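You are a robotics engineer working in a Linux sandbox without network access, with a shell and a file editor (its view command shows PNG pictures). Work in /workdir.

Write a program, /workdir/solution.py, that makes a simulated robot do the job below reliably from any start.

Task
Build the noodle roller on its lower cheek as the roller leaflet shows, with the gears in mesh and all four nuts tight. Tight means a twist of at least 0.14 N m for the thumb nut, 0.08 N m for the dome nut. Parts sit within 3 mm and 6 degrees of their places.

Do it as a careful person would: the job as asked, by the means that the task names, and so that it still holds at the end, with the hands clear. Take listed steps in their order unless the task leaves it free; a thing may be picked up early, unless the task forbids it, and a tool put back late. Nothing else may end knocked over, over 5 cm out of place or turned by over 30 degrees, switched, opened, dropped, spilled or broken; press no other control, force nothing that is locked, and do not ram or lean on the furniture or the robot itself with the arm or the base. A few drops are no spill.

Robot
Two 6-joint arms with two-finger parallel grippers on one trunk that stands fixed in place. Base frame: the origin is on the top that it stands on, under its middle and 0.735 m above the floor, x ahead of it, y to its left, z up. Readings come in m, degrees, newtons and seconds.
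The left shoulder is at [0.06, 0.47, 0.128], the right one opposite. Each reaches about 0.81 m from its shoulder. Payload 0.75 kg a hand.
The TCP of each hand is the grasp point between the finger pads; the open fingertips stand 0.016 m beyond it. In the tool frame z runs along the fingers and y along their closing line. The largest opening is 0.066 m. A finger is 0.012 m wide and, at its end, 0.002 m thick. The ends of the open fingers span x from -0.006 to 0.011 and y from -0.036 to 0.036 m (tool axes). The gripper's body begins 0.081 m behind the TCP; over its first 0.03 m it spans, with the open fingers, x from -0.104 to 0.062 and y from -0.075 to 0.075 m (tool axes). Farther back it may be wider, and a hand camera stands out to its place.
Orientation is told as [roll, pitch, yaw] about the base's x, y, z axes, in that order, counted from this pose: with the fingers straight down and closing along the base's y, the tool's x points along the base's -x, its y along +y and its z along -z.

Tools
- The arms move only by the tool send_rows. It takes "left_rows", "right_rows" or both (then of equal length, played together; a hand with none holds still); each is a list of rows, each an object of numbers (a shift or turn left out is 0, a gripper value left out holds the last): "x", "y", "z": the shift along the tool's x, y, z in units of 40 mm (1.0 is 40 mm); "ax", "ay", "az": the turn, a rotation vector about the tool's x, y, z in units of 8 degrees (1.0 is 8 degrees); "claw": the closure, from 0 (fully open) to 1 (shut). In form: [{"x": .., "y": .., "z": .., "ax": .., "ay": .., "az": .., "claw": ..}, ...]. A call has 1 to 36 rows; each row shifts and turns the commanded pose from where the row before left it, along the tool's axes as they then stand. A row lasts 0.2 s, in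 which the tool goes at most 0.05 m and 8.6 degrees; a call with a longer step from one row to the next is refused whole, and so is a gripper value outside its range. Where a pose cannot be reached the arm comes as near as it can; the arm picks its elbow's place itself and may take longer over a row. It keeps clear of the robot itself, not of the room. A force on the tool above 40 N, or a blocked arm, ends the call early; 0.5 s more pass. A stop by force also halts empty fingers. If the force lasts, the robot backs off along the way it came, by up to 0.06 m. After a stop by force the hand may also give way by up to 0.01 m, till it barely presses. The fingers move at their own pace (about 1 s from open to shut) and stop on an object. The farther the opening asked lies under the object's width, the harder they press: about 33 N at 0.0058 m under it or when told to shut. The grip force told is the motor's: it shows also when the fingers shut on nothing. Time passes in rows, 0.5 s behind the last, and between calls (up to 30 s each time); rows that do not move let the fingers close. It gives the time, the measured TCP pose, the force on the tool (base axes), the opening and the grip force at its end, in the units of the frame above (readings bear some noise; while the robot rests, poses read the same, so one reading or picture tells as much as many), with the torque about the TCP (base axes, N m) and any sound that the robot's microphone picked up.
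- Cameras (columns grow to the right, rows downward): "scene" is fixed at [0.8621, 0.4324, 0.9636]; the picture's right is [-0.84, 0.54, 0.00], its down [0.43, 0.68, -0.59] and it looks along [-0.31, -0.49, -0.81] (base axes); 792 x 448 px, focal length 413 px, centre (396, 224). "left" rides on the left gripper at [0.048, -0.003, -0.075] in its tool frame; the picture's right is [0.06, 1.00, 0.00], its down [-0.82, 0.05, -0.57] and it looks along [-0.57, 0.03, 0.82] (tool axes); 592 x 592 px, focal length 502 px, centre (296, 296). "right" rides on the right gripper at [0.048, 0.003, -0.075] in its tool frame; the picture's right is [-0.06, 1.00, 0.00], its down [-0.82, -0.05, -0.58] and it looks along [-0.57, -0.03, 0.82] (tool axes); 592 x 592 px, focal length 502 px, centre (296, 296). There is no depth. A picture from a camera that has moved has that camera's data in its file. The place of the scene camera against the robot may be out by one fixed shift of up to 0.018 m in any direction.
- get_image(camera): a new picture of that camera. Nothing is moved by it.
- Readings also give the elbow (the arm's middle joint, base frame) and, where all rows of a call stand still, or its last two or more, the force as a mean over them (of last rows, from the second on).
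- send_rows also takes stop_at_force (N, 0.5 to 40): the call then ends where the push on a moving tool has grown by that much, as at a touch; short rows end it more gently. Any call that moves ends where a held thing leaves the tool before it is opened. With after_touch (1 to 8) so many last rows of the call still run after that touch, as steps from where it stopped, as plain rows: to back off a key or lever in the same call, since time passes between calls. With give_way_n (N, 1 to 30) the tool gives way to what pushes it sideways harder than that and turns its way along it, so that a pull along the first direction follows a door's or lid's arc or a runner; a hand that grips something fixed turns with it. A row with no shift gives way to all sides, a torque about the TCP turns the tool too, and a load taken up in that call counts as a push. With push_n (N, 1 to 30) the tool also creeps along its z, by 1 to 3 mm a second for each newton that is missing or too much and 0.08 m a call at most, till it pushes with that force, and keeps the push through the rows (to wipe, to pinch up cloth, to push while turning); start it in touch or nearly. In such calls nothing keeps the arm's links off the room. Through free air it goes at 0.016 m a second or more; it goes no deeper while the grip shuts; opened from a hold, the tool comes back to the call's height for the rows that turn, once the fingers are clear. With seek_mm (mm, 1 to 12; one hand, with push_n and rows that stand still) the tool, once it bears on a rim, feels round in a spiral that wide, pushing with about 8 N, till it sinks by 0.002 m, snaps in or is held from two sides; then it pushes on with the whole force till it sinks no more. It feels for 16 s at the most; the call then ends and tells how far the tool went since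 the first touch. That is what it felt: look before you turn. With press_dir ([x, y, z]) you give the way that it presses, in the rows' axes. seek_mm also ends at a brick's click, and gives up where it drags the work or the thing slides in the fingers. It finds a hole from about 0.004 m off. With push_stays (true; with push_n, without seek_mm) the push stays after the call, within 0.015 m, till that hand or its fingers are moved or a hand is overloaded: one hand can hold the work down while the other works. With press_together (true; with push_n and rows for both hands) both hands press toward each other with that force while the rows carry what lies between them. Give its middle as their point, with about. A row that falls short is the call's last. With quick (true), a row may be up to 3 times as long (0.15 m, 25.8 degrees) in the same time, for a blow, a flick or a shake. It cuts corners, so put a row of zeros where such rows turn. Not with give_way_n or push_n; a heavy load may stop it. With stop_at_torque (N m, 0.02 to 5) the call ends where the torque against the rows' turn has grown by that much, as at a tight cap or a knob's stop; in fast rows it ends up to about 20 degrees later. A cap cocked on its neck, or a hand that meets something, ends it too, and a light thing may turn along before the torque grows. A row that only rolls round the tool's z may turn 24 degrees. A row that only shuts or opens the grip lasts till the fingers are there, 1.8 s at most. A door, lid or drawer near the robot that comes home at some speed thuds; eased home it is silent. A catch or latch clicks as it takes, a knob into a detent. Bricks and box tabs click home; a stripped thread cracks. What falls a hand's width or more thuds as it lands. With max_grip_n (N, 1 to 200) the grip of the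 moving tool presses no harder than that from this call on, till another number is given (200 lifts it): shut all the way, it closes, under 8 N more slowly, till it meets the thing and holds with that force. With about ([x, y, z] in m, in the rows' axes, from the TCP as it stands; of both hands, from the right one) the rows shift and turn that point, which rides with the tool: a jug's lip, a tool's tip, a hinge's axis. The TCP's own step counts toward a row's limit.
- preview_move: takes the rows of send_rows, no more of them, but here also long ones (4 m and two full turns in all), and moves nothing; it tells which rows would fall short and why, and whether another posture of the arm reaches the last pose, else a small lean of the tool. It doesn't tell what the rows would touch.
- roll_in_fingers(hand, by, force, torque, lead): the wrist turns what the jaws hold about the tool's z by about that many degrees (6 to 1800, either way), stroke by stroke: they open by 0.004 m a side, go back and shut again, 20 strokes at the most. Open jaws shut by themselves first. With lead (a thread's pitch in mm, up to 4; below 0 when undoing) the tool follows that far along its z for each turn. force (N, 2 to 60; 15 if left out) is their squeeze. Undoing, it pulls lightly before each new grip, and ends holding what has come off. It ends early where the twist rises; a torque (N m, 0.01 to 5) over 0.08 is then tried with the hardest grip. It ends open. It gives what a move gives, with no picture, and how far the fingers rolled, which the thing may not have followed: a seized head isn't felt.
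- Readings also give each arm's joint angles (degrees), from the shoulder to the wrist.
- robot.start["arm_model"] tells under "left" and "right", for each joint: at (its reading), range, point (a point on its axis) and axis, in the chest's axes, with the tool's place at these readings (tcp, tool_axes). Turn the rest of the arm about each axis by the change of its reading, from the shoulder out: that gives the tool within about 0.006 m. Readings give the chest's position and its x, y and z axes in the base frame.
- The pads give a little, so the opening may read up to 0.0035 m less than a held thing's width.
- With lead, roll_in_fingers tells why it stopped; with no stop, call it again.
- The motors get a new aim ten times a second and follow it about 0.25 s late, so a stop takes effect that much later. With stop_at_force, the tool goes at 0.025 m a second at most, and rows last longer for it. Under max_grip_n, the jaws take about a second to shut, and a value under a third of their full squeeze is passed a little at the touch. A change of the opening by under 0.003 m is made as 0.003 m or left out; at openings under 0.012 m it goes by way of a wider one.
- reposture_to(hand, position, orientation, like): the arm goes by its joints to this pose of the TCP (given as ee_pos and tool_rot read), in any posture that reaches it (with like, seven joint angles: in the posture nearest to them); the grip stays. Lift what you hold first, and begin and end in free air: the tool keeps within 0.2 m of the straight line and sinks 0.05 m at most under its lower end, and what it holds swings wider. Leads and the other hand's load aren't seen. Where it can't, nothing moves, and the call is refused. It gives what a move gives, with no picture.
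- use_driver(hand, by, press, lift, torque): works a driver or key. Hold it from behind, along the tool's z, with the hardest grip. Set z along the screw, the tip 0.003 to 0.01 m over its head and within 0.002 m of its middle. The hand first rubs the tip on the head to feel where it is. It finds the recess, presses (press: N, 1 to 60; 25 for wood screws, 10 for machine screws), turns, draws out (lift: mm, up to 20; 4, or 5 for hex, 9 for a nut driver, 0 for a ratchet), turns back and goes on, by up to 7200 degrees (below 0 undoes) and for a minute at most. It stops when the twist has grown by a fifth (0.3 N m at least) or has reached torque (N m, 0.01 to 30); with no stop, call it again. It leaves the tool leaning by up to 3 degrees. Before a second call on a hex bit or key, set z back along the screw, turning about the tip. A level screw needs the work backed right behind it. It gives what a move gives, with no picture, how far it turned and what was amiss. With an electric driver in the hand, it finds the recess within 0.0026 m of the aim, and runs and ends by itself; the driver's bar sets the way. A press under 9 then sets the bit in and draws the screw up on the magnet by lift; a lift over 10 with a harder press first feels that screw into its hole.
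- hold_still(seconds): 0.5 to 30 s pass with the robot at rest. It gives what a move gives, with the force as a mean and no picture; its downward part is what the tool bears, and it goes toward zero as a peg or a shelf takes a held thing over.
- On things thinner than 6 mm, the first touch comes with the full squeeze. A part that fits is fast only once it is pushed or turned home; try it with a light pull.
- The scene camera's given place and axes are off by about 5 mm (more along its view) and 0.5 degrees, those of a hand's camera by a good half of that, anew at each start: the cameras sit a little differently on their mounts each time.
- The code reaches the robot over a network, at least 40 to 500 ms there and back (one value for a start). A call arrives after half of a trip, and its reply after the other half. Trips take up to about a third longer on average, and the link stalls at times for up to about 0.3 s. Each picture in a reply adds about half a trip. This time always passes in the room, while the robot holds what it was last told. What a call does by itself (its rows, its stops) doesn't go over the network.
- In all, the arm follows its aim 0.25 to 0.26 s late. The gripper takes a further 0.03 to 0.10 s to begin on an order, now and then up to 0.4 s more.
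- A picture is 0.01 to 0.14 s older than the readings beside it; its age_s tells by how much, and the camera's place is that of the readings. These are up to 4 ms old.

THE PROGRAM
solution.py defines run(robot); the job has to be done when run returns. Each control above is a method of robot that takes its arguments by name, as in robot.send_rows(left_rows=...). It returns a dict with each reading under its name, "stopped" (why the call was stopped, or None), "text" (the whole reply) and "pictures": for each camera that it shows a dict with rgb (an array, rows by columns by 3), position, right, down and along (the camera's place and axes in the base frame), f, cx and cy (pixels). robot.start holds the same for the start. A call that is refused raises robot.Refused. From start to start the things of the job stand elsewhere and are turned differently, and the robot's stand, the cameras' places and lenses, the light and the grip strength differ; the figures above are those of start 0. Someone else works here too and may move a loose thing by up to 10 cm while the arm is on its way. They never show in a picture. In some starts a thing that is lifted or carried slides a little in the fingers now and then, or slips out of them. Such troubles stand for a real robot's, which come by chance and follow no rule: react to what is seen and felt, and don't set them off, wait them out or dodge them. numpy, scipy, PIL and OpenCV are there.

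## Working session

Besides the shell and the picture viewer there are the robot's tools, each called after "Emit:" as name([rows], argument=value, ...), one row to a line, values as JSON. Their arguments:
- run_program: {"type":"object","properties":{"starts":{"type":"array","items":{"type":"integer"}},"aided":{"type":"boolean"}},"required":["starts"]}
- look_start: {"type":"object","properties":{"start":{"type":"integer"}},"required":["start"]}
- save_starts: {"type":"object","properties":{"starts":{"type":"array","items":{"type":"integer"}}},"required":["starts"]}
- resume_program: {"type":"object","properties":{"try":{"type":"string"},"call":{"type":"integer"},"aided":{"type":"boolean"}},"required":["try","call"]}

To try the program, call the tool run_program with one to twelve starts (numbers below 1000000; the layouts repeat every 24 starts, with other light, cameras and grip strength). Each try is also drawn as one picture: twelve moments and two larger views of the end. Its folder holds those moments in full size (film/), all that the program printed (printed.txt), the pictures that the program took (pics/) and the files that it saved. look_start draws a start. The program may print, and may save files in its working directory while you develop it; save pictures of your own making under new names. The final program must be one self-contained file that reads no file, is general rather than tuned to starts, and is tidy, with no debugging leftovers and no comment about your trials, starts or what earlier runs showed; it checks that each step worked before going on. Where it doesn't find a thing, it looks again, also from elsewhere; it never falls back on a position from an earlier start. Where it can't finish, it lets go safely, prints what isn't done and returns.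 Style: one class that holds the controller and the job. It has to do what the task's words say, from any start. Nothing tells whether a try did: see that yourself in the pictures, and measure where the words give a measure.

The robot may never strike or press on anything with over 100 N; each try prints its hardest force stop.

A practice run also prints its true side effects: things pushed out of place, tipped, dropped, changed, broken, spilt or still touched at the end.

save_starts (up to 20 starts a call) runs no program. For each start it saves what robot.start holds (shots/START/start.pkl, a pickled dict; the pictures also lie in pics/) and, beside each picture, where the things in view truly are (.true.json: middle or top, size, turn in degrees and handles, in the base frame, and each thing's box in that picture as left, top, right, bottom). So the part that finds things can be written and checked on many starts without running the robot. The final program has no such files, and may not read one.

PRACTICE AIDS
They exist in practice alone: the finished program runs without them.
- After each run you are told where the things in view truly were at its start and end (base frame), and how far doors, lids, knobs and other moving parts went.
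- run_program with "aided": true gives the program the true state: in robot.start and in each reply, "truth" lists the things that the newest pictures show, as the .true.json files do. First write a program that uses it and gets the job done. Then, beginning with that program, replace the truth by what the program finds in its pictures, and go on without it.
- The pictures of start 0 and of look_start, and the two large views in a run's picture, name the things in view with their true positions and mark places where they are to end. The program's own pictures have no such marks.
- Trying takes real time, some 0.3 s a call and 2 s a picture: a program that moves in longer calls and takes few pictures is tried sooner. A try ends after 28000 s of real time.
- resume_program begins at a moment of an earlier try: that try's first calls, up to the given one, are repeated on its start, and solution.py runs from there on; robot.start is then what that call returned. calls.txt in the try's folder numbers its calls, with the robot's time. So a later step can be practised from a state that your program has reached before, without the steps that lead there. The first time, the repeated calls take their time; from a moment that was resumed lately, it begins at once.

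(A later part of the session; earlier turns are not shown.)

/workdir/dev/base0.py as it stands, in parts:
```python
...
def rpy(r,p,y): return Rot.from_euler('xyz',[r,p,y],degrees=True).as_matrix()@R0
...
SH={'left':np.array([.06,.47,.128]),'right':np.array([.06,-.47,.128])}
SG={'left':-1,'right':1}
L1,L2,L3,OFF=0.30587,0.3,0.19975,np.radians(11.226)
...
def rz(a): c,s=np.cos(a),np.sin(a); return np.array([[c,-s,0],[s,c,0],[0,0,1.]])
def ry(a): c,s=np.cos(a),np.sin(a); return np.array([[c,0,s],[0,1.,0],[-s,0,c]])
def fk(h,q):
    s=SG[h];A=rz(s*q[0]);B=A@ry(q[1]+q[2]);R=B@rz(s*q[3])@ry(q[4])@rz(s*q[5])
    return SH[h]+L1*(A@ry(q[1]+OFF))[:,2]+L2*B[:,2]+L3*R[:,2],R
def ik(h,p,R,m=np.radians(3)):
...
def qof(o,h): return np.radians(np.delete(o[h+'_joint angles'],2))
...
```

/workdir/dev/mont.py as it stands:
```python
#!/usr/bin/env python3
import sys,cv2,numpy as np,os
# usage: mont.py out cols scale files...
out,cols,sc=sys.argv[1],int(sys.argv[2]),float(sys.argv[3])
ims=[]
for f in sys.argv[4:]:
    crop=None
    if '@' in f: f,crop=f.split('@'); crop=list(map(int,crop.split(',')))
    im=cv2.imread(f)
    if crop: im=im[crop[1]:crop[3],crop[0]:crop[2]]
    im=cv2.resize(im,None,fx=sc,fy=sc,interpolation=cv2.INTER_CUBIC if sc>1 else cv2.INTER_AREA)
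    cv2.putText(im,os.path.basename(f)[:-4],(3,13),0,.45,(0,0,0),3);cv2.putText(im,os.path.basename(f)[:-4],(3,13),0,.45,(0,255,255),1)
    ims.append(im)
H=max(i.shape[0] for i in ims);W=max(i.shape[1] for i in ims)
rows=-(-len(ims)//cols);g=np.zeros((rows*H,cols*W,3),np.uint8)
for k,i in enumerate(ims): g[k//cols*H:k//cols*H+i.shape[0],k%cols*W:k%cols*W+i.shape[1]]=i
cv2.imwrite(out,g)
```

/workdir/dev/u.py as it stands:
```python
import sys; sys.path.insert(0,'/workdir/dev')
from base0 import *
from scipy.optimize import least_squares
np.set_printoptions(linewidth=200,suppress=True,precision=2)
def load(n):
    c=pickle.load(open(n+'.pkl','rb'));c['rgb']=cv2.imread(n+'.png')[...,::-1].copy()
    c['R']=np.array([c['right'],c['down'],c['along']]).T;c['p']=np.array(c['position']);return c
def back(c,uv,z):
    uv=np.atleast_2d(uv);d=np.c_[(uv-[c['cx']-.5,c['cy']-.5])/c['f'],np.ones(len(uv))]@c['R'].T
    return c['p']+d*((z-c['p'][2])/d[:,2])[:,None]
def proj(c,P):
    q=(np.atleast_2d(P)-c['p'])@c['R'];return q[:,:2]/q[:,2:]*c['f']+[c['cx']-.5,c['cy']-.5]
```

View /workdir/tmp/a.jpg

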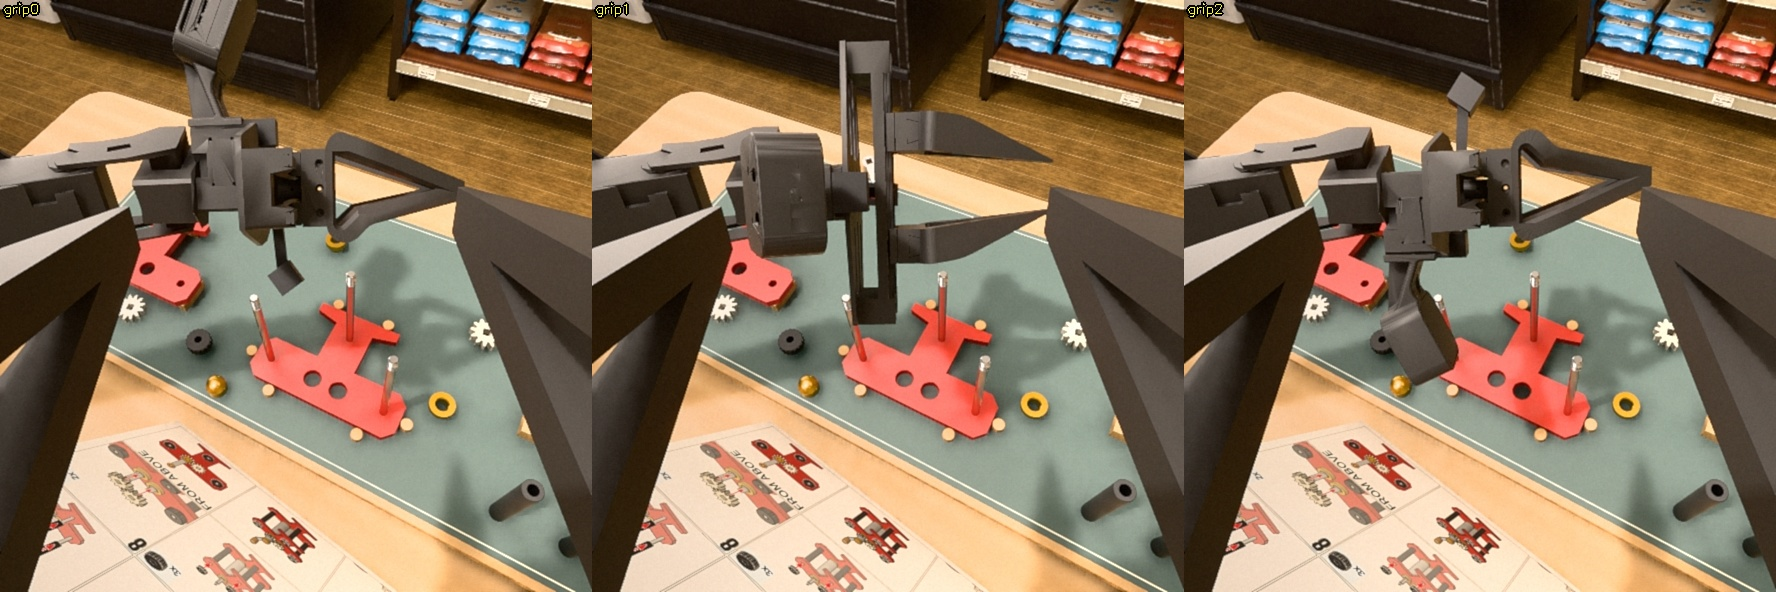

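```bash
cd /workdir
cat > dev/cal0.py <<'E'
import sys; sys.path.insert(0,'dev')
from u import *
import glob
def outline(g):
    a,b,c,d,e,f,i,j=g[:8]
    hp=[(-a,b-c),(-a+c,b),(a-c,b),(a,b-c),(a,d),(e,d),(f,i),(j,i)]
    return np.array(hp+[(x,-y) for x,y in hp[::-1]])[::-1]
G0=np.array([24,82,10,22,68,74,45,86, 14.4,9.8, -85,230,-360,360,.6, 25,270,0, 0,0,0.])
def model(g):
    P=[];N=[];K=[]
    O=outline(g);O0=outline(G0)
    for (ox,oy,yaw),z in ((g[18:21],22),(g[15:18],36)):
        A=rz(np.radians(yaw))
        for k in range(16):
            a,b=O[k],O[(k+1)%16];n=max(2,int(np.linalg.norm(O0[k]-O0[(k+1)%16])/3));t=(b-a)/np.linalg.norm(b-a)
            for s in np.linspace(0,1,n+2)[1:-1]: P.append(A@[*(a+(b-a)*s),z]+[ox,oy,0]);N.append(A@[t[1],-t[0],0]);K.append(0)
    for s in(1,-1):
        for x in g[10:12]:
            for y in np.arange(-345,346,6): P.append([x+s*g[14],y,12]);N.append([s,0,0]);K.append(1)
        for y in g[12:14]:
            for x in np.arange(-72,215,6): P.append([x,y+s*g[14],12]);N.append([0,s,0]);K.append(1)
    return np.array(P)/1000,np.array(N,float),np.array(K)
def pr(c,P,N):
    uv=proj(c,P);T=np.cross([0,0,1],N);t=proj(c,P+T*1e-3)-uv;n=np.c_[t[:,1],-t[:,0]];n/=np.linalg.norm(n,axis=1)[:,None]
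    n*=np.sign(((proj(c,P+N*1e-3)-uv)*n).sum(1))[:,None];return uv,n
FM=np.zeros((592,592),np.uint8)
cv2.fillPoly(FM,[np.array([(0,190),(130,150),(175,200),(175,270),(50,592),(0,592)]),np.array([(592,190),(462,150),(417,200),(417,270),(542,592),(592,592)])],1)
def vis(c,P,N,K,uv):
    ok=(uv>6).all(1)&(uv<586).all(1)&((P-c['p'])@c['R'][:,2]>.03);i=np.clip(uv,0,591).astype(int)
    return ok&(FM[i[:,1],i[:,0]]==0)&((K==1)|(((c['p']-P)*N).sum(1)<.005))
def mv(c,x): return dict(c,R=c['R']@Rot.from_rotvec(x[:3]).as_matrix(),p=c['p']+x[3:])
def search(F,uv,n,r):
    s=np.arange(-r-1,r+1.1,.5);m=(uv[:,None]+n[:,None]*s[:,None]).astype(np.float32)
    p=cv2.remap(F,m,None,cv2.INTER_CUBIC,borderMode=cv2.BORDER_REPLICATE);g=p[:,:-2]-p[:,2:]
    k=np.argmax(g[:,1:-1]*np.exp(-.5*(s[2:-2]/r)**2),1)+1;i=np.arange(len(k));a,b,d=g[i,k-1],g[i,k],g[i,k+1]
    return s[k+1]+.25*(a-d)/np.minimum(a-2*b+d,-1e-6),b*((b>=a)&(b>=d))
def locate(c,g,coarse):
    P,N,K=model(g);im=c['rgb'].astype(np.float32);red=np.clip(im[...,0]-2*im[...,1]+im[...,2],0,70)
    F=[cv2.GaussianBlur(x,(0,0),.8) for x in (red,im[...,2],im[...,0])]
    if coarse:
        b=cv2.GaussianBlur(red,(0,0),4);gx,gy=cv2.Sobel(b,-1,1,0),cv2.Sobel(b,-1,0,1);best=(0,)
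        for it in range(2):
          for roll in np.radians([-6,-3,0,3,6]):
            d=mv(c,np.r_[0,0,roll,0,0,0]);uv,n=pr(d,P,N);ok=(K==0)&(uv>-50).all(1)&(uv<640).all(1);uv,n=uv[ok],n[ok]
            D=np.mgrid[-90:91:3,-90:91:3].reshape(2,-1).T;i=np.clip(uv[None]+D[:,None],0,591).astype(int)
            s=-(gx[i[...,1],i[...,0]]*n[:,0]+gy[i[...,1],i[...,0]]*n[:,1]).sum(1);k=s.argmax()
            if s[k]>best[0]: best=(s[k],mv(d,np.r_[D[k,1]/540,-D[k,0]/540,0,0,0,0]))
          c=best[1]
    for r in ((12,8,5,12,8,5,3,2,2) if coarse else (5,3,2,2)):
        uv,n=pr(c,P,N);ok=vis(c,P,N,K,uv);off=np.zeros(len(P));st=off.copy()
        for k in(0,1):
            m=ok&(K==k)
            if m.any(): off[m],st[m]=search(F[2 if k==0 and r<4 else k],uv[m],n[m],r)
        if coarse and coarse<4: st[K==1]=0;coarse+=1
        m=st>6;tg=uv+n*off[:,None]
        f=lambda x:np.r_[((proj(mv(c,x),P[m])-tg[m])*n[m]).sum(1),x[:3]*10,x[3:]*30]
        o=least_squares(f,np.zeros(6),loss='cauchy',f_scale=r/6,x_scale=.01);c=mv(c,o.x)
    c['obs']=(m,tg[m],n[m]);c['res']=np.median(abs(o.fun));c['cov']=np.linalg.inv(o.jac.T@o.jac)
    return c
if __name__=='__main__':
  for run in sys.argv[1:]:
    T={t['name']:t for t in pickle.load(open(run+'/truth.pkl','rb'))}
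    uc=np.array(T['upper cheek']['centre']);sr=np.array(T['short roller']['centre']);d=uc-sr
    A=rz(np.arctan2(d[1],d[0])-np.arctan2(555,-4));o=uc-A@[.056,.27,0];o[2]=0
    cs=[];g=G0.copy()
    for f in sorted(glob.glob(run+'/[lr]*[0-9].png')):
        c=load(f[:-4]);c['R']=A.T@c['R'];c['p']=A.T@(c['p']-o);c['name']=f;cs.append(locate(c,g,1))
    free=[0,2,3,4,5,6,7,10,11,12,13,14,15,16,17,20]
    for it in range(4):
        H=np.eye(len(free))*1e-2;b=np.zeros(len(free));P=model(g)[0];dP=[(model(g+np.eye(21)[k]*.01)[0]-P) for k in free]
        for c in cs:
            if c['res']>.5: continue
            m,tg,n=c['obs'];f=lambda c,P:((proj(c,P[m])-tg)*n).sum(1);r=f(c,P);w=1/np.sqrt(1+(r/(1 if it<2 else .3))**2)
            Jc=np.array([(f(mv(c,e*1e-5),P)-r)/1e-5*w for e in np.eye(6)]).T;Jg=np.array([(f(c,P+d)-r)/.01*w for d in dP]).T
            Jg-=Jc@np.linalg.lstsq(Jc,Jg,rcond=None)[0];H+=Jg.T@Jg;b-=Jg.T@(r*w)
        g[free]+=np.linalg.solve(H,b);cs=[locate(c,g,0) for c in cs]
    print(g,o);print(np.array([c['res'] for c in cs]))
    for k,c in enumerate(cs):
        im=c.pop('rgb')[...,::-1].copy()
        if k%11==0:
            for u in proj(c,model(g)[0][c['obs'][0]]): cv2.circle(im,tuple((u*16).astype(int)),12,(255,0,0),-1,16,4)
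            cv2.imwrite(f'tmp/v{k//11}.png',im)
    pickle.dump((cs,A,o,g),open(run+'/cams.pk','wb'))
E
time python3 dev/cal0.py runs/008_start[234]; dev/mont.py tmp/a.jpg 3 .8 tmp/v[0-5].png
```

```text
[  24.19   82.     10.07   21.18   69.6    75.45   46.04   85.87   14.4     9.8   -82.43  233.38 -367.63  362.38    1.1    28.81  271.96   -0.02    0.      0.      0.12] [ 0.49 -0.04  0.  ]
[0.3  0.31 0.25 0.32 0.21 0.38 0.37 0.29 0.24 0.4  0.25 0.11 0.06 0.05 0.06 0.04 0.07 0.06 0.12 0.07 0.09 0.07 0.1  0.09 0.08 0.1  0.1  0.11 0.16 0.06 0.07 0.12 0.1  0.24 0.22 0.25 0.3  0.23 0.21
 0.18 0.28 0.26 0.18 0.19 0.12 0.16 0.14 0.12 0.16 0.11 0.11 0.19 0.17 0.12 0.1  0.08 0.09 0.09 0.11 0.08 0.06 0.1  0.09 0.06 0.1  0.1 ]
[  24.17   82.     10.07   21.16   69.69   75.6    46.07   85.95   14.4     9.8   -82.8   234.51 -362.34  364.6     1.03   29.29  271.93    0.08    0.      0.      0.08] [ 0.42 -0.05  0.  ]
[0.44 0.25 0.2  0.2  0.2  0.23 0.27 0.12 0.1  0.11 0.24 0.07 0.13 0.09 0.09 0.07 0.12 0.08 0.07 0.17 0.09 0.09 0.1  0.1  0.1  0.09 0.1  0.21 0.1  0.11 0.08 0.08 0.09 0.15 0.15 0.14 0.14 0.15 0.15
 0.16 0.21 0.13 0.21 0.17 0.09 0.1  0.08 0.1  0.08 0.09 0.39 0.12 0.09 0.12 0.13 0.07 0.11 0.08 0.14 0.1  0.1  0.1  0.09 0.09 0.12 0.09]
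[  24.11   82.     10.06   21.09   69.59   75.55   45.9    85.86   14.4     9.8   -79.95  233.72 -359.48  361.74    0.83   28.78  270.36    0.14    0.      0.      0.12] [0.42 0.04 0.  ]
[0.25 0.24 0.2  0.19 0.15 0.14 0.12 0.08 0.21 0.12 0.29 0.13 0.14 0.08 0.09 0.1  0.11 0.08 0.11 0.08 0.11 0.11 0.16 0.18 0.08 0.09 0.11 0.22 0.16 0.1  0.13 0.13 0.08 0.26 0.21 0.17 0.16 0.18 0.16
 0.17 0.16 0.2  0.18 0.22 0.12 0.12 0.14 0.13 0.14 0.11 0.15 0.11 0.15 0.12 0.09 0.1  0.11 0.07 0.08 0.07 0.08 0.1  0.09 0.07 0.07]
real	1m9.581s
user	1m7.654s
sys	0m1.895s
```

View /workdir/tmp/a.jpg

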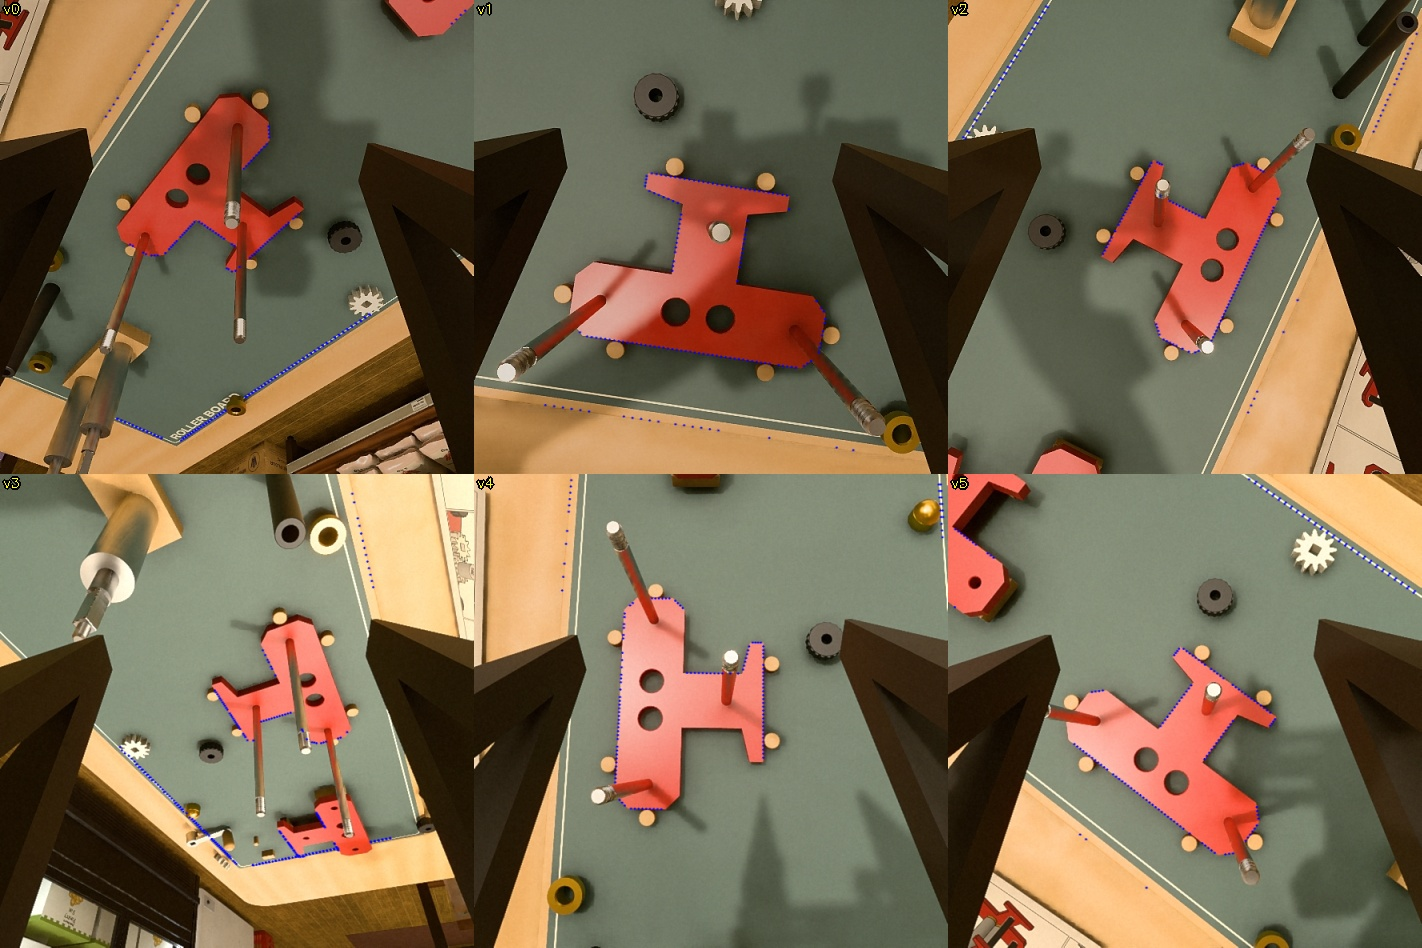

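```bash
cd /workdir; sed -i 's/^G0=.*/G0=np.array([24,82,10,21,69.6,75.6,46,86, 14.4,9.8, -58,233,-360,360,.8, 29,270,0, 0,0,0.])/; s/\[.056,.27,0\]/[.06,.27,0]/; s/arctan2(555,-4)/arctan2(555,-3.5)/' dev/cal0.py; python3 dev/cal0.py runs/008_start[234] | grep -F "] [" 
cat > dev/cal1.py <<'E'
import sys; sys.path.insert(0,'dev')
from u import *
def qq(o,h):
    qm=qof(o,h);Rm=rpy(*o[h+'_tool_rot'])
    def f(q):
        p,R=fk(h,q)
        return np.r_[(q-qm)/5e-4,(p-o[h+'_ee_pos'])/1e-4,Rot.from_matrix(R.T@Rm).as_rotvec()/5e-4]
    return least_squares(f,qm).x
def frames(h,q):
    s=SG[h];A=rz(s*q[0]);B=A@ry(q[1]+q[2]);C_=B@rz(s*q[3]);R=C_@ry(q[4])@rz(s*q[5])
    e=SH[h]+L1*(A@ry(q[1]+OFF))[:,2];w=e+L2*B[:,2]
    return np.array([SH[h],SH[h],e,w,w,w]),np.array([s*A[:,2],A[:,1],A[:,1],s*B[:,2],C_[:,1],s*R[:,2]]),w+L3*R[:,2],R
def grav(h,q):
    O,Z,p,R=frames(h,q);t=np.zeros(6)
    for m,c,n in((.8,O[1]+.7*(O[2]-O[1]),2),(.85,O[2]+.63*(O[3]-O[2]),3),(.85,p+R@[-.014,0,-.105],6)):
        t[:n]+=(np.cross(c-O,[0,0,-9.81*m])*Z).sum(1)[:n]
    return t
def data(run,h):
    cs,A,o,g=pickle.load(open(run+'/cams.pk','rb'));D=[]
    for c in cs:
        if h not in c['name'].split('/')[-1] or c['res']>.35: continue
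        q=qq(c['rd'],h);p,R=fk(h,q);Rn=np.array([c['right'],c['down'],c['along']]).T
        O,Z,_,_=frames(h,q);tau=(np.cross(Z,p-O)@c['rd'][h+'_ft_force'])+Z@c['rd'][h+'_torque']
        D.append(dict(q=q,cp=R.T@(c['position']-p),cR=R.T@Rn,p=A@c['p']+o,R=A@c['R'],g=grav(h,q),tau=tau,name=c['name'][-6:-4],sd=np.sqrt(np.diag(c['cov']))*.3))
    return D
def res(h,D,x):
    out=[]
    for d in D:
        p,R=fk(h,d['q']+x[:6]+np.r_[0,x[6:11]]*d['g']+np.r_[0,0,0,x[19:22]]*np.tanh(d['g']/.02));p=p+R@(d['cp']+x[11:14])+[*x[17:19],0];R=R@d['cR']@Rot.from_rotvec(x[14:17]).as_matrix()
        out.append(np.r_[Rot.from_matrix(d['R']@R.T).as_rotvec(degrees=True),(d['p']+d['R'][:,2]*.25-p-R[:,2]*.25)*1000])
    return np.array(out)
if __name__=='__main__':
  for run in sys.argv[1:]:
    for h in('right','left'):
        D=data(run,h)
        sd=np.r_[[.05]*6,.01,.01,.05,.05,.1,[.003]*3,[.005]*3,.002,.002,[.01]*3]
        o=least_squares(lambda x:np.r_[(res(h,D,x*sd)/[.15,.15,.1,.5,.5,.5]).ravel(),x],np.zeros(22),loss='soft_l1');x=o.x*sd;r=res(h,D,x)
        print(run[-1],h,len(D),'off',np.degrees(x[:6]),'flex',np.degrees(x[6:11]),'play',np.degrees(x[19:22]),'\n   cam',x[11:14]*1e3,np.degrees(x[14:17]),x[17:19]*1e3,'raw',np.sqrt((res(h,D,x*0)**2).mean(0)),'fit',r.std(0))
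        if run[-1]=='4' and h=='right':
            for d,a in zip(D,r): print(d['name'],a,d['tau'][:3])
E
python3 dev/cal1.py runs/008_start[234]
```

```text
[  24.18   82.     10.09   21.17   69.71   75.58   46.08   85.87   14.4     9.8   -61.05  234.14 -357.72  360.34    1.03   29.88  270.11   -0.03    0.      0.      0.05] [ 0.49 -0.04  0.  ]
[  24.17   82.     10.04   21.11   69.8    75.75   45.99   85.91   14.4     9.8   -59.38  234.37 -360.2   362.56    0.88   29.85  271.53    0.      0.      0.      0.05] [ 0.42 -0.05  0.  ]
[  24.11   82.     10.06   21.08   69.86   75.85   46.03   85.94   14.4     9.8   -61.62  235.06 -363.66  362.94    0.86   29.89  271.74    0.05    0.      0.     -0.01] [0.41 0.04 0.  ]
2 right 33 off [-1.53  0.22  1.22  3.25  1.58 -2.09] flex [-0.13 -0.32  0.9   0.5  -0.54] play [-0.14  0.06 -0.31] 
   cam [-3.61  0.15  9.55] [-0.12 -0.1  -0.1 ] [-1.81 -4.03] raw [1.77 2.39 1.2  7.21 9.22 7.52] fit [0.45 1.51 0.21 1.98 2.09 4.59]
2 left 32 off [ 2.03  0.27 -3.31 -4.96  1.59 -4.05] flex [ 0.04  0.61  0.81 -2.31  0.64] play [-0.15  0.65  0.38] 
   cam [-5.6  -0.53  5.76] [-0.01  0.06  0.08] [ 6.21 -1.55] raw [ 5.97  3.69  4.89  9.95 10.61 15.5 ] fit [0.91 0.91 0.75 1.53 3.79 4.21]
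3 right 33 off [-1.29 -0.39  1.08  1.87  1.06 -1.63] flex [-0.18 -0.06  0.83  0.94  1.13] play [ 0.12 -0.15  2.18] 
   cam [-5.41 -3.07 10.68] [0.06 0.09 0.05] [-2.65 -1.53] raw [1.56 4.28 0.72 8.97 7.23 5.45] fit [1.06 4.04 0.37 4.56 1.96 4.26]
3 left 33 off [ 0.39 -0.92 -3.12  1.23 -0.07 -1.48] flex [ 0.06  0.72 -0.09 -1.74  1.01] play [0.05 0.   1.  ] 
   cam [-5.53  2.59  7.48] [ 0.16 -0.38 -0.2 ] [2.35 4.38] raw [1.51 4.41 1.84 5.04 8.31 7.53] fit [1.36 3.58 0.49 3.18 3.55 4.8 ]
4 right 32 off [-0.69 -0.05  5.9  -0.31 -1.15 -2.05] flex [-0.17 -1.13  1.47  2.58  0.23] play [-0.02 -0.04  0.12] 
   cam [-3.62 -0.44 10.83] [-0.04 -0.19 -0.14] [-10.06   2.8 ] raw [0.46 2.48 0.93 2.88 2.34 3.07] fit [0.49 1.21 0.19 1.36 1.18 1.83]
00 [ 0.49 -0.3   0.07  2.46  3.76 -0.27] [-0.18  0.59  2.09]
01 [-0.22  0.74 -0.06 -1.45 -1.82  1.24] [-0.05  1.52  3.41]
02 [ 0.03 -0.21  0.12  0.17  0.65 -0.75] [ 0.14  0.77 -1.07]
03 [ 0.08 -0.21  0.06  0.25  0.43 -0.89] [-0.75 -0.71 -3.28]
04 [ 0.1  -0.29  0.09  0.57  0.86 -0.71] [0.46 0.14 1.38]
05 [-0.14  0.58 -0.03  0.22 -1.32  4.25] [ 0.31 -0.14 -0.33]
06 [-0.12 -0.31 -0.01 -0.11  1.02 -3.15] [0.23 2.29 3.34]
07 [-0.03  0.7  -0.02  0.07 -2.12  4.14] [-0.92 -0.72 -3.48]
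08 [ 0.07 -0.76  0.04 -0.17  2.58 -0.93] [0.19 1.62 3.19]
09 [ 0.08 -0.05  0.03 -0.03  0.02 -1.71] [ 0.2  -1.46 -0.87]
10 [-0.13  0.75 -0.06 -0.62 -2.4   2.97] [ 0.05 -0.38 -3.17]
11 [-1.76 -0.53 -0.16 -0.78  1.41  1.46] [1.73 1.19 3.12]
12 [ 0.52 -1.6  -0.41 -1.38  0.31 -4.38] [-1.24  0.56 -1.98]
13 [ 0.72 -0.1   0.16  0.12 -0.02 -0.33] [0.85 0.21 0.5 ]
14 [ 0.72 -0.01  0.15  0.03 -0.29 -0.65] [-2.84  0.42 -2.31]
15 [ 0.69 -0.07  0.14  0.04 -0.03 -0.38] [2.25 0.5  2.34]
16 [-0.71  0.25 -0.51  0.69  1.44  0.26] [-0.4  -1.51 -1.52]
17 [-0.46 -6.47  0.11 -6.63  0.27  3.13] [1.37 1.73 3.26]
18 [ 0.65 -0.14 -0.08  0.51 -0.03 -1.67] [-1.52  1.04 -1.85]
19 [-0.57  0.15 -0.09  0.3  -0.35  1.62] [2.65 0.81 1.9 ]
20 [ 0.74 -0.08  0.03 -0.23 -0.11 -1.04] [-1.92  0.52 -2.25]
21 [-0.45  0.52 -0.76  1.4   0.46  0.5 ] [0.03 1.77 2.06]
22 [ 0.16  0.16 -0.01  0.24 -0.01 -0.64] [-0.6   1.67  3.53]
23 [ 0.03 -0.08 -0.01 -0.02  0.12  0.65] [-0.36  2.13  1.64]
24 [ 0.08  0.14 -0.05  0.37 -0.13 -0.15] [-0.39  1.67  2.8 ]
25 [ 0.08  0.13 -0.07  0.4   0.13 -0.28] [-0.71  2.    2.95]
26 [-0.12 -0.01 -0.09 -0.1  -0.24  0.2 ] [ 2.39 -0.43 -2.66]
27 [ 0.08  0.23  0.04 -0.35 -0.54  0.43] [ 1.01 -0.12 -3.02]
28 [ 0.18  0.09  0.07 -0.22 -0.03  2.12] [ 0.98  0.39 -2.54]
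29 [-0.19 -0.07  0.01 -1.1  -0.46  0.94] [-1.13  1.36  3.19]
30 [ 0.03  0.17 -0.03  0.06 -0.62 -1.12] [-0.33  1.73  3.16]
31 [-0.15  0.15 -0.02 -0.65 -0.72  0.68] [ 0.38  0.31 -1.94]
4 left 32 off [ 0.28  1.84 -1.47  0.56  2.8   1.02] flex [-0.11 -0.04 -0.58 -0.82  0.37] play [ 0.02 -0.06  0.2 ] 
   cam [-5.71  1.47  2.31] [-0.28  0.11  0.05] [3.6  3.03] raw [0.8  2.45 1.06 8.2  6.14 6.76] fit [0.69 1.65 0.22 1.46 3.56 2.77]
```

```bash
cd /workdir; python3 - <<'E'
import re
s=open('dev/cal0.py').read()
s=s.replace("""F=[cv2.GaussianBlur(x,(0,0),.8) for x in (red,im[...,2],im[...,0])]""","""F=[cv2.GaussianBlur(x,(0,0),.8) for x in (red,im[...,2],im[...,0])]
    op=cv2.morphologyEx(cv2.GaussianBlur(im,(0,0),.8),cv2.MORPH_OPEN,np.ones((9,9)));mat=(op[...,0]<op[...,1]*1.06)&(op[...,2]>op[...,1]*.7)
    F[1]=cv2.GaussianBlur((F[1]-op[...,2])*mat,(0,0),1.2)""")
s=s.replace("""            if m.any(): off[m],st[m]=search(F[2 if k==0 and r<4 else k],uv[m],n[m],r)""","""            if m.any(): off[m],st[m]=search(F[2 if k==0 and r<4 else k],uv[m],n[m],r*(4 if k and r>5 else 1),k)""")
s=s.replace("def search(F,uv,n,r):","def search(F,uv,n,r,ridge=0):").replace("g=p[:,:-2]-p[:,2:]","g=p[:,1:-1]*.3 if ridge else p[:,:-2]-p[:,2:]")
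s=s.replace("for s in(1,-1):\n        for x","for s in(1,):\n        for x").replace("-360,360,.8, 29","-360,360,0, 30").replace("-58,233","-60,234").replace("13,14,15,16,17,20]","13,15,16,17,20]").replace("-72,215","-45,220").replace("69.6,75.6","70,76")
s=s.replace("loss='cauchy',f_scale=r/6","loss='cauchy' if r<6 else 'soft_l1',f_scale=r/6")
open('dev/cal0.py','w').write(s)
E
python3 dev/cal0.py runs/008_start[234] | grep -F "] [" ; python3 dev/cal1.py runs/008_start[234] | grep -v "^[0-9][0-9] "
```

```text
[  24.2    82.     10.11   21.19   69.58   75.45   46.09   85.89   14.4     9.8   -64.17  234.4  -361.13  363.37    0.     29.81  266.47   -0.      0.      0.      0.03] [ 0.49 -0.04  0.  ]
[  24.14   82.     10.08   21.13   69.67   75.63   46.09   85.94   14.4     9.8   -65.15  235.27 -363.85  364.93    0.     29.92  266.36   -0.02    0.      0.      0.02] [ 0.42 -0.05  0.  ]
[  24.11   82.     10.04   21.1    69.73   75.75   46.06   85.99   14.4     9.8   -65.27  235.37 -364.77  365.38    0.     29.94  264.63    0.01    0.      0.      0.01] [0.41 0.04 0.  ]
2 right 33 off [-1.19  0.77  2.2   3.38  1.59 -1.75] flex [-0.11 -0.65  0.59  0.3  -0.23] play [-0.09  0.05 -0.12] 
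   cam [0.15 0.54 4.71] [-0.25  0.   -0.03] [ 0.59 -8.51] raw [1.87 2.36 1.3  7.03 9.23 6.67] fit [0.2  0.21 0.12 0.68 0.99 1.09]
2 left 33 off [ 1.87  0.37 -0.99 -4.86  1.27 -4.2 ] flex [ 0.02  0.1   0.29 -0.19 -0.22] play [-0.03  0.19 -0.11] 
   cam [-6.59 -1.93  5.93] [0.01 0.13 0.13] [ 4.91 -4.63] raw [ 5.72  3.47  4.74 10.06  9.48 13.63] fit [0.9  0.51 0.22 0.78 1.59 1.56]
3 right 33 off [-0.74  0.32  0.46  2.06  0.81 -0.82] flex [-0.06 -0.17  0.23  0.23  0.46] play [-0.04  0.13  0.25] 
   cam [-0.11 -0.5   1.25] [-0.28 -0.   -0.02] [ 0.31 -7.31] raw [1.23 1.57 0.68 5.4  7.32 4.13] fit [0.09 0.15 0.03 0.35 0.2  0.44]
3 left 33 off [ 0.13 -0.15  0.62  1.42 -0.51 -1.73] flex [-0.02 -0.11  0.2  -0.04  0.49] play [-0.04 -0.01  0.26] 
   cam [-3.55  1.6   4.55] [ 0.02 -0.12 -0.08] [2.26 0.86] raw [1.36 0.72 1.69 2.65 8.87 2.89] fit [0.3  0.13 0.07 0.24 0.81 0.45]
4 right 32 off [-0.38  0.11 -0.04 -0.1  -0.64 -1.6 ] flex [-0.01 -0.02  0.07 -0.07 -0.08] play [-0.01 -0.02 -0.04] 
   cam [-0.58  0.31  0.66] [ 0.14 -0.07 -0.07] [-7.89 -2.31] raw [0.36 1.29 0.94 2.58 2.95 1.09] fit [0.03 0.06 0.02 0.14 0.16 0.16]
4 left 33 off [0.34 0.51 0.91 0.74 2.47 1.06] flex [-0.07 -0.32  0.51  0.39 -0.16] play [-0.03 -0.03 -0.08] 
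   cam [-5.8   1.27  2.58] [-0.05  0.11  0.05] [ 8.29 -0.42] raw [0.55 2.2  1.   7.66 5.34 5.33] fit [0.18 0.23 0.09 0.42 0.91 0.49]
```

```bash
cd /workdir; sed -i 's/-60,234,-360,360,0, 30,270/-65,235,-365,365,0, 30,260/; s/\[.06,.27,0\]/[.061,.26,0]/' dev/cal0.py; python3 dev/cal0.py runs/008_start[234] | grep -F "] [" ; python3 dev/cal1.py runs/008_start[234] | grep -v "^[0-9][0-9] "
```

```text
[  24.19   82.     10.09   21.19   69.57   75.53   46.16   86.01   14.4     9.8   -65.36  235.22 -364.09  365.32    0.     29.98  264.49   -0.      0.      0.     -0.  ] [ 0.49 -0.03  0.  ]
[  24.16   82.     10.06   21.15   69.7    75.67   46.11   85.99   14.4     9.8   -65.38  235.35 -364.04  365.43    0.     29.9   264.54    0.01    0.      0.      0.01] [ 0.42 -0.04  0.  ]
[  24.11   82.     10.03   21.1    69.76   75.78   46.06   86.01   14.4     9.8   -65.45  235.56 -364.83  365.58    0.     29.99  264.57    0.      0.      0.      0.  ] [0.41 0.05 0.  ]
2 right 33 off [-1.19  0.34  1.11  3.32  1.66 -1.68] flex [-0.05 -0.38  0.49  0.14 -0.42] play [-0.03  0.06 -0.22] 
   cam [0.86 1.15 1.78] [-0.09 -0.   -0.03] [-0.44  2.76] raw [1.8  2.38 1.23 8.7  5.91 6.66] fit [0.11 0.12 0.05 0.54 0.43 0.69]
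2 left 33 off [ 1.92  0.02 -0.72 -4.89  1.33 -4.16] flex [ 0.04  0.09  0.14  0.46 -0.26] play [ 0.02 -0.08 -0.13] 
   cam [-6.8  -2.1   4.94] [0.16 0.1  0.12] [4.39 3.93] raw [ 5.91  3.44  4.68  8.85 16.27 13.06] fit [0.05 0.05 0.05 0.37 0.56 0.4 ]
3 right 33 off [-0.78  0.02  0.2   2.15  0.88 -0.82] flex [-0.03 -0.08  0.29  0.11  0.15] play [-0.03  0.12  0.07] 
   cam [ 0.41 -0.46  0.7 ] [-0.3  -0.02 -0.03] [0.   3.01] raw [1.23 1.72 0.68 6.24 3.68 4.32] fit [0.07 0.08 0.03 0.32 0.16 0.5 ]
3 left 33 off [ 0.08 -0.07  1.    1.46 -0.53 -1.76] flex [-0.02 -0.21  0.21  0.22  0.01] play [-0.02  0.01  0.  ] 
   cam [-2.94  1.46  3.38] [ 0.04 -0.08 -0.05] [1.54 9.66] raw [1.2  0.66 1.69 3.12 2.91 2.57] fit [0.06 0.05 0.04 0.14 0.22 0.28]
4 right 32 off [-0.36  0.13 -0.2  -0.1  -0.62 -1.57] flex [-0.    0.01  0.01 -0.17 -0.05] play [-0.02 -0.02 -0.02] 
   cam [-0.3   0.36 -0.11] [ 0.14 -0.06 -0.07] [-8.    7.65] raw [0.38 1.24 0.93 2.69 7.22 1.35] fit [0.04 0.06 0.02 0.16 0.17 0.2 ]
4 left 33 off [0.31 0.49 0.87 0.73 2.48 1.04] flex [-0.05 -0.31  0.44  0.36 -0.14] play [-0.02 -0.02 -0.07] 
   cam [-5.33  1.19  1.97] [-0.09  0.13  0.06] [7.97 9.25] raw [0.55 2.28 1.   7.83 9.92 5.12] fit [0.21 0.16 0.1  0.4  0.84 0.44]
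```

```bash
cd /workdir; cat > tmp/t.py <<'E'
import sys; sys.path.insert(0,'dev')
from cal1 import *
ALL=[]
for run in ('runs/008_start2','runs/008_start3','runs/008_start4'):
    for h in('right','left'):
        D=data(run,h)[11:]
        for fl in (0,1):
            sd=np.r_[[.05]*6,np.array([.01,.01,.01,.01,.0])*fl,[.004]*3,[.005]*3,.01,.01,[.0]*3]
            o=least_squares(lambda x:np.r_[(res(h,D,x*sd)/[.06,.06,.03,.15,.15,.2]).ravel(),x],np.zeros(22),loss='soft_l1');x=o.x*sd;r=res(h,D,x)
            print(run[-1],h[0],'off',np.degrees(x[:6]),'flex',np.degrees(x[6:10]),'cam',x[11:14]*1e3,'fit',1.48*np.median(abs(r),0))
        print('      ',np.array([d['cp'] for d in D]).std(0)*1e3, Rot.from_matrix([d['cR']@D[0]['cR'].T for d in D]).as_rotvec(degrees=True).std(0))
# stiffness
for run in ('runs/008_start2','runs/008_start4'):
  L=pickle.load(open(run+'/log.pkl','rb'));st=pickle.load(open(f'shots/{run[-1]}/start.pkl','rb'))
  for h in('right','left'):
    p,R=np.array(st[h+'_ee_pos']),rpy(*st[h+'_tool_rot']);X=[]
    for n,k,o,_,_ in L:
        if h+'_rows' not in k: continue
        rows=k[h+'_rows']
        for r in rows:
            if r: qp=ik(h,p,R,-1)
            p=p+R@[r.get(a,0)*.04 for a in 'xyz'];R=R@Rot.from_rotvec([r.get(a,0)*8 for a in('ax','ay','az')],degrees=True).as_matrix()
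        qc=ik(h,p,R,-1);q=qq(o,h);O,Z,pp,_=frames(h,q);tau=(np.cross(Z,pp-O)@o[h+'_ft_force'])+Z@o[h+'_torque']
        if rows[0] and qp is not None and qc is not None and qc[4]>.6: X.append((q-qc,tau,grav(h,q),np.sign(qc-qp)))
    X=np.array(X);print(run[-1],h)
    out=[]
    for j in range(6):
        A=np.c_[X[:,1,j],X[:,2,j]*(j in(1,2,4)),np.ones(len(X))];y=np.degrees(X[:,0,j]);c=np.linalg.lstsq(A,y,rcond=None)[0]
        B=A.copy();B[:,0]=X[:,3,j];d=np.linalg.lstsq(B,y,rcond=None)[0]
        out.append([*c,(A@c-y).std(),*d,(B@d-y).std()])
    print(np.array(out))
E
python3 tmp/t.py
```

```text
2 r off [-1.95 -0.01 -0.58  3.26  1.76 -2.21] flex [-0. -0. -0. -0.] cam [0.72 2.17 0.09] fit [0.14 0.17 0.04 0.22 0.18 0.59]
2 r off [-1.83  0.01  1.12  3.29  1.7  -2.12] flex [-0.03 -0.32  0.47  0.3 ] cam [0.81 1.73 0.4 ] fit [0.13 0.15 0.04 0.19 0.21 0.88]
       [0.13 0.14 0.14] [0.03 0.03 0.02]
2 l off [ 2.05  0.45 -0.34 -4.79  1.41 -4.13] flex [ 0. -0.  0.  0.] cam [-7.14 -1.6   3.65] fit [0.11 0.1  0.04 0.15 0.44 0.38]
2 l off [ 2.06 -0.11 -0.57 -4.84  1.32 -4.09] flex [0.04 0.09 0.31 0.3 ] cam [-7.16 -1.89  4.37] fit [0.06 0.06 0.04 0.19 0.33 0.21]
       [0.12 0.1  0.15] [0.02 0.02 0.02]
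3 r off [-1.2  -0.17 -0.15  2.12  1.03 -1.14] flex [-0.  0. -0. -0.] cam [ 0.18 -0.    0.04] fit [0.08 0.07 0.03 0.19 0.11 0.71]
3 r off [-1.18 -0.05  0.5   2.13  1.02 -1.14] flex [-0.02 -0.13  0.21  0.13] cam [ 0.28 -0.    0.06] fit [0.08 0.06 0.03 0.16 0.1  0.57]
       [0.15 0.15 0.16] [0.04 0.02 0.04]
3 l off [ 0.11 -0.29  0.14  1.44 -0.44 -1.7 ] flex [ 0.  0. -0. -0.] cam [-3.53  1.55  3.48] fit [0.06 0.06 0.04 0.16 0.26 0.37]
3 l off [ 0.14 -0.26  1.2   1.45 -0.48 -1.68] flex [-0.01 -0.22  0.18  0.18] cam [-3.35  1.59  3.17] fit [0.07 0.03 0.03 0.13 0.18 0.26]
       [0.1  0.13 0.13] [0.03 0.05 0.02]
4 r off [-0.52  0.04 -0.11 -0.09 -0.66 -1.68] flex [ 0. -0.  0. -0.] cam [-0.56  0.37 -0.29] fit [0.02 0.04 0.01 0.07 0.12 0.25]
4 r off [-0.55  0.09  0.35 -0.09 -0.67 -1.7 ] flex [-0.01 -0.1   0.02  0.04] cam [-0.64  0.37 -0.31] fit [0.03 0.03 0.01 0.07 0.11 0.2 ]
       [0.13 0.12 0.16] [0.02 0.01 0.02]
4 l off [ 0.36 -0.09 -0.37  0.69  2.5   1.11] flex [-0. -0.  0. -0.] cam [-5.92  0.96  2.55] fit [0.16 0.08 0.02 0.22 0.22 0.48]
4 l off [0.34 0.4  1.12 0.71 2.47 1.07] flex [-0.04 -0.35  0.25  0.23] cam [-5.48  1.23  1.43] fit [0.12 0.1  0.02 0.16 0.2  0.33]
       [0.16 0.16 0.11] [0.02 0.02 0.02]
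2 right
[[-0.    0.   -0.12  0.25 -0.07  0.   -0.11  0.24]
 [-0.41  0.14 -0.36  0.6  -0.67  0.18 -0.92  0.31]
 [ 0.17  0.51 -2.45  0.64 -0.53  0.7  -3.23  0.61]
 [ 0.18  0.    0.31  0.38 -0.17  0.    0.3   0.34]
 [-0.03  0.73  0.13  0.41 -0.17  0.44  0.2   0.39]
 [ 4.09  0.   -0.14  0.37 -0.37  0.   -0.12  0.32]]
2 left
[[ 0.06  0.   -0.19  0.24 -0.08  0.   -0.19  0.23]
 [-0.41  0.08  0.06  0.73 -0.71  0.11 -0.27  0.44]
 [ 0.22  0.53 -2.43  0.5  -0.58  0.39 -1.85  0.51]
 [ 0.38  0.    0.41  0.44 -0.26  0.    0.43  0.37]
 [-0.1   0.16  0.16  0.3  -0.24  0.03  0.24  0.29]
 [ 3.32  0.   -0.25  0.36 -0.42  0.   -0.27  0.31]]
4 right
[[ 0.01  0.   -0.24  0.39 -0.06  0.   -0.24  0.39]
 [-0.41  0.14 -0.61  0.73 -0.75  0.21 -1.4   0.41]
 [ 0.12 -0.01  0.2   0.84 -0.41  0.39 -1.52  0.81]
 [ 0.45  0.    0.38  0.52 -0.22  0.    0.39  0.49]
 [-0.02  0.    0.12  0.51 -0.22 -0.19  0.17  0.46]
 [ 3.83  0.   -0.2   0.52 -0.35  0.   -0.21  0.49]]
4 left
[[ 0.2   0.   -0.23  0.37 -0.13  0.   -0.21  0.37]
 [-0.32  0.08 -0.15  0.81 -0.77  0.14 -0.73  0.38]
 [ 0.22  0.7  -2.67  0.59 -0.51  0.88 -3.45  0.61]
 [ 0.09  0.    0.37  0.49 -0.19  0.    0.4   0.45]
 [-0.08  0.46 -0.14  0.37 -0.17  0.32 -0.09  0.36]
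 [ 3.43  0.   -0.21  0.47 -0.27  0.   -0.24  0.47]]
```

```bash
cd /workdir; cat > tmp/t.py <<'E'
import sys; sys.path.insert(0,'dev')
from cal1 import *
X=[];d0=np.radians([.22,.65,.55,.2,.2,.25])
for run in ('runs/008_start2','runs/008_start3','runs/008_start4','runs/005_start0'):
  L=pickle.load(open(run+'/log.pkl','rb'));st=pickle.load(open(f'shots/{run[-1]}/start.pkl','rb'))
  for h in('right','left'):
    p,R=np.array(st[h+'_ee_pos']),rpy(*st[h+'_tool_rot']);y=ik(h,p,R,-1)
    for n,k,o,_,_ in L:
        if h+'_rows' not in k: continue
        rows=k[h+'_rows']
        for r in rows:
            p=p+R@[r.get(a,0)*.04 for a in 'xyz'];R=R@Rot.from_rotvec([r.get(a,0)*8 for a in('ax','ay','az')],degrees=True).as_matrix()
            qc=ik(h,p,R,-1);y=np.clip(y,qc-d0,qc+d0)
        q=qq(o,h);O,Z,pp,_=frames(h,q);J=np.c_[np.cross(Z,pp-O),Z].T;tau=J.T@np.r_[o[h+'_ft_force'],o[h+'_torque']]
        if rows[0] and qc[4]>.4: X.append(dict(e=q-qc,q=qc,J=J,g=grav(h,q),s=(qc-y)/d0,tau=tau,k=run[-1]+h,R=R,p=p,p0=np.array(st[h+'_ee_pos'])))
ks=sorted({x['k'] for x in X});E=np.array([x['e'] for x in X]);Q=np.array([x['q'] for x in X]);J=np.array([x['J'] for x in X]);G=np.array([x['g'] for x in X]);S=np.array([x['s'] for x in X]);T=np.array([x['tau'] for x in X]);KI=np.array([ks.index(x['k']) for x in X]);DP=np.array([x['p']-x['p0'] for x in X])
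def pred(x):
    W=np.array([1,1,1,*[np.exp(x[0])]*3]);lam=np.exp(x[1]);H=np.einsum('nij,i,nik->njk',J,W,J)+lam*np.eye(6)
    return np.linalg.solve(H,(lam*(x[2:8]-Q))[...,None])[...,0]-np.radians(x[8:14])*S+np.radians(x[14:20])*G
def f(x):
    o=x[20:].reshape(-1,6)[KI]*1e-3;r=np.einsum('nij,nj->ni',J,E-pred(x))-o;r[:,:3]-=np.cross(o[:,3:],DP)
    return r/np.r_[[5e-4]*3,[5e-3]*3]
x0=np.r_[np.log(.01),np.log(1e-4),0,0,1.5,0,1.5,0,np.degrees(d0),np.zeros(6+6*len(ks))]
o=least_squares(lambda x:np.r_[f(x).ravel(),x[20:]],x0,loss='soft_l1');x=o.x
print(np.exp(x[0]),np.exp(x[1]),'rest',np.degrees(x[2:8]),'dead',x[8:14],'grav',x[14:20]);print(x[20:].reshape(-1,6));print('res mm,mrad',f(x).std(0)*[.5,.5,.5,5,5,5],'raw',np.einsum('nij,nj->ni',J,E).std(0)*1e3)
np.set_printoptions(precision=3)
for j in range(6):
    A=np.c_[S[:,j],G[:,j],np.ones(len(S))];c=np.linalg.lstsq(A,T[:,j],rcond=1e-6)[0];print(j,c,(A@c-T[:,j]).std().round(3))
E
python3 tmp/t.py
```

```text
0.3079791965197951 3.8620254808547535e-08 rest [ -245911.98 -1090995.41  -448487.18   477723.69   348582.75   324631.55] dead [0.15 0.72 0.47 0.17 0.12 0.36] grav [ 0.    0.09 -0.02  0.12  0.55 -3.14]
[[ -0.21   0.24   0.01  -6.3   -1.68   0.74]
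 [  0.39  -0.74   4.24 -22.5   -0.5    2.32]
 [ -0.02  -0.11  -0.02  -3.47  -0.8   -0.76]
 [ -0.35   0.19   0.27   3.47  -0.81   1.  ]
 [ -0.28   1.49   0.53  -6.76  -1.66   0.03]
 [ -0.37  -0.4   -0.18   3.16  -0.03   3.14]
 [ -0.62   0.85  -0.68  -5.46  -2.08  -0.12]
 [ -0.74  -0.75   0.23   5.38  -2.03   0.25]]
res mm,mrad [1.35 1.35 1.87 4.74 4.1  3.57] raw [ 2.2   2.48  5.26 11.34  8.65  6.61]
0 [-0.019  0.     0.047] 0.889
1 [ 0.339  0.089 -0.243] 0.889
2 [-2.463  0.304 -1.168] 0.984
3 [-0.019  0.139  0.001] 0.203
4 [ 1.26   0.203 -0.034] 1.786
5 [-0.072 -0.256  0.003] 0.039
```

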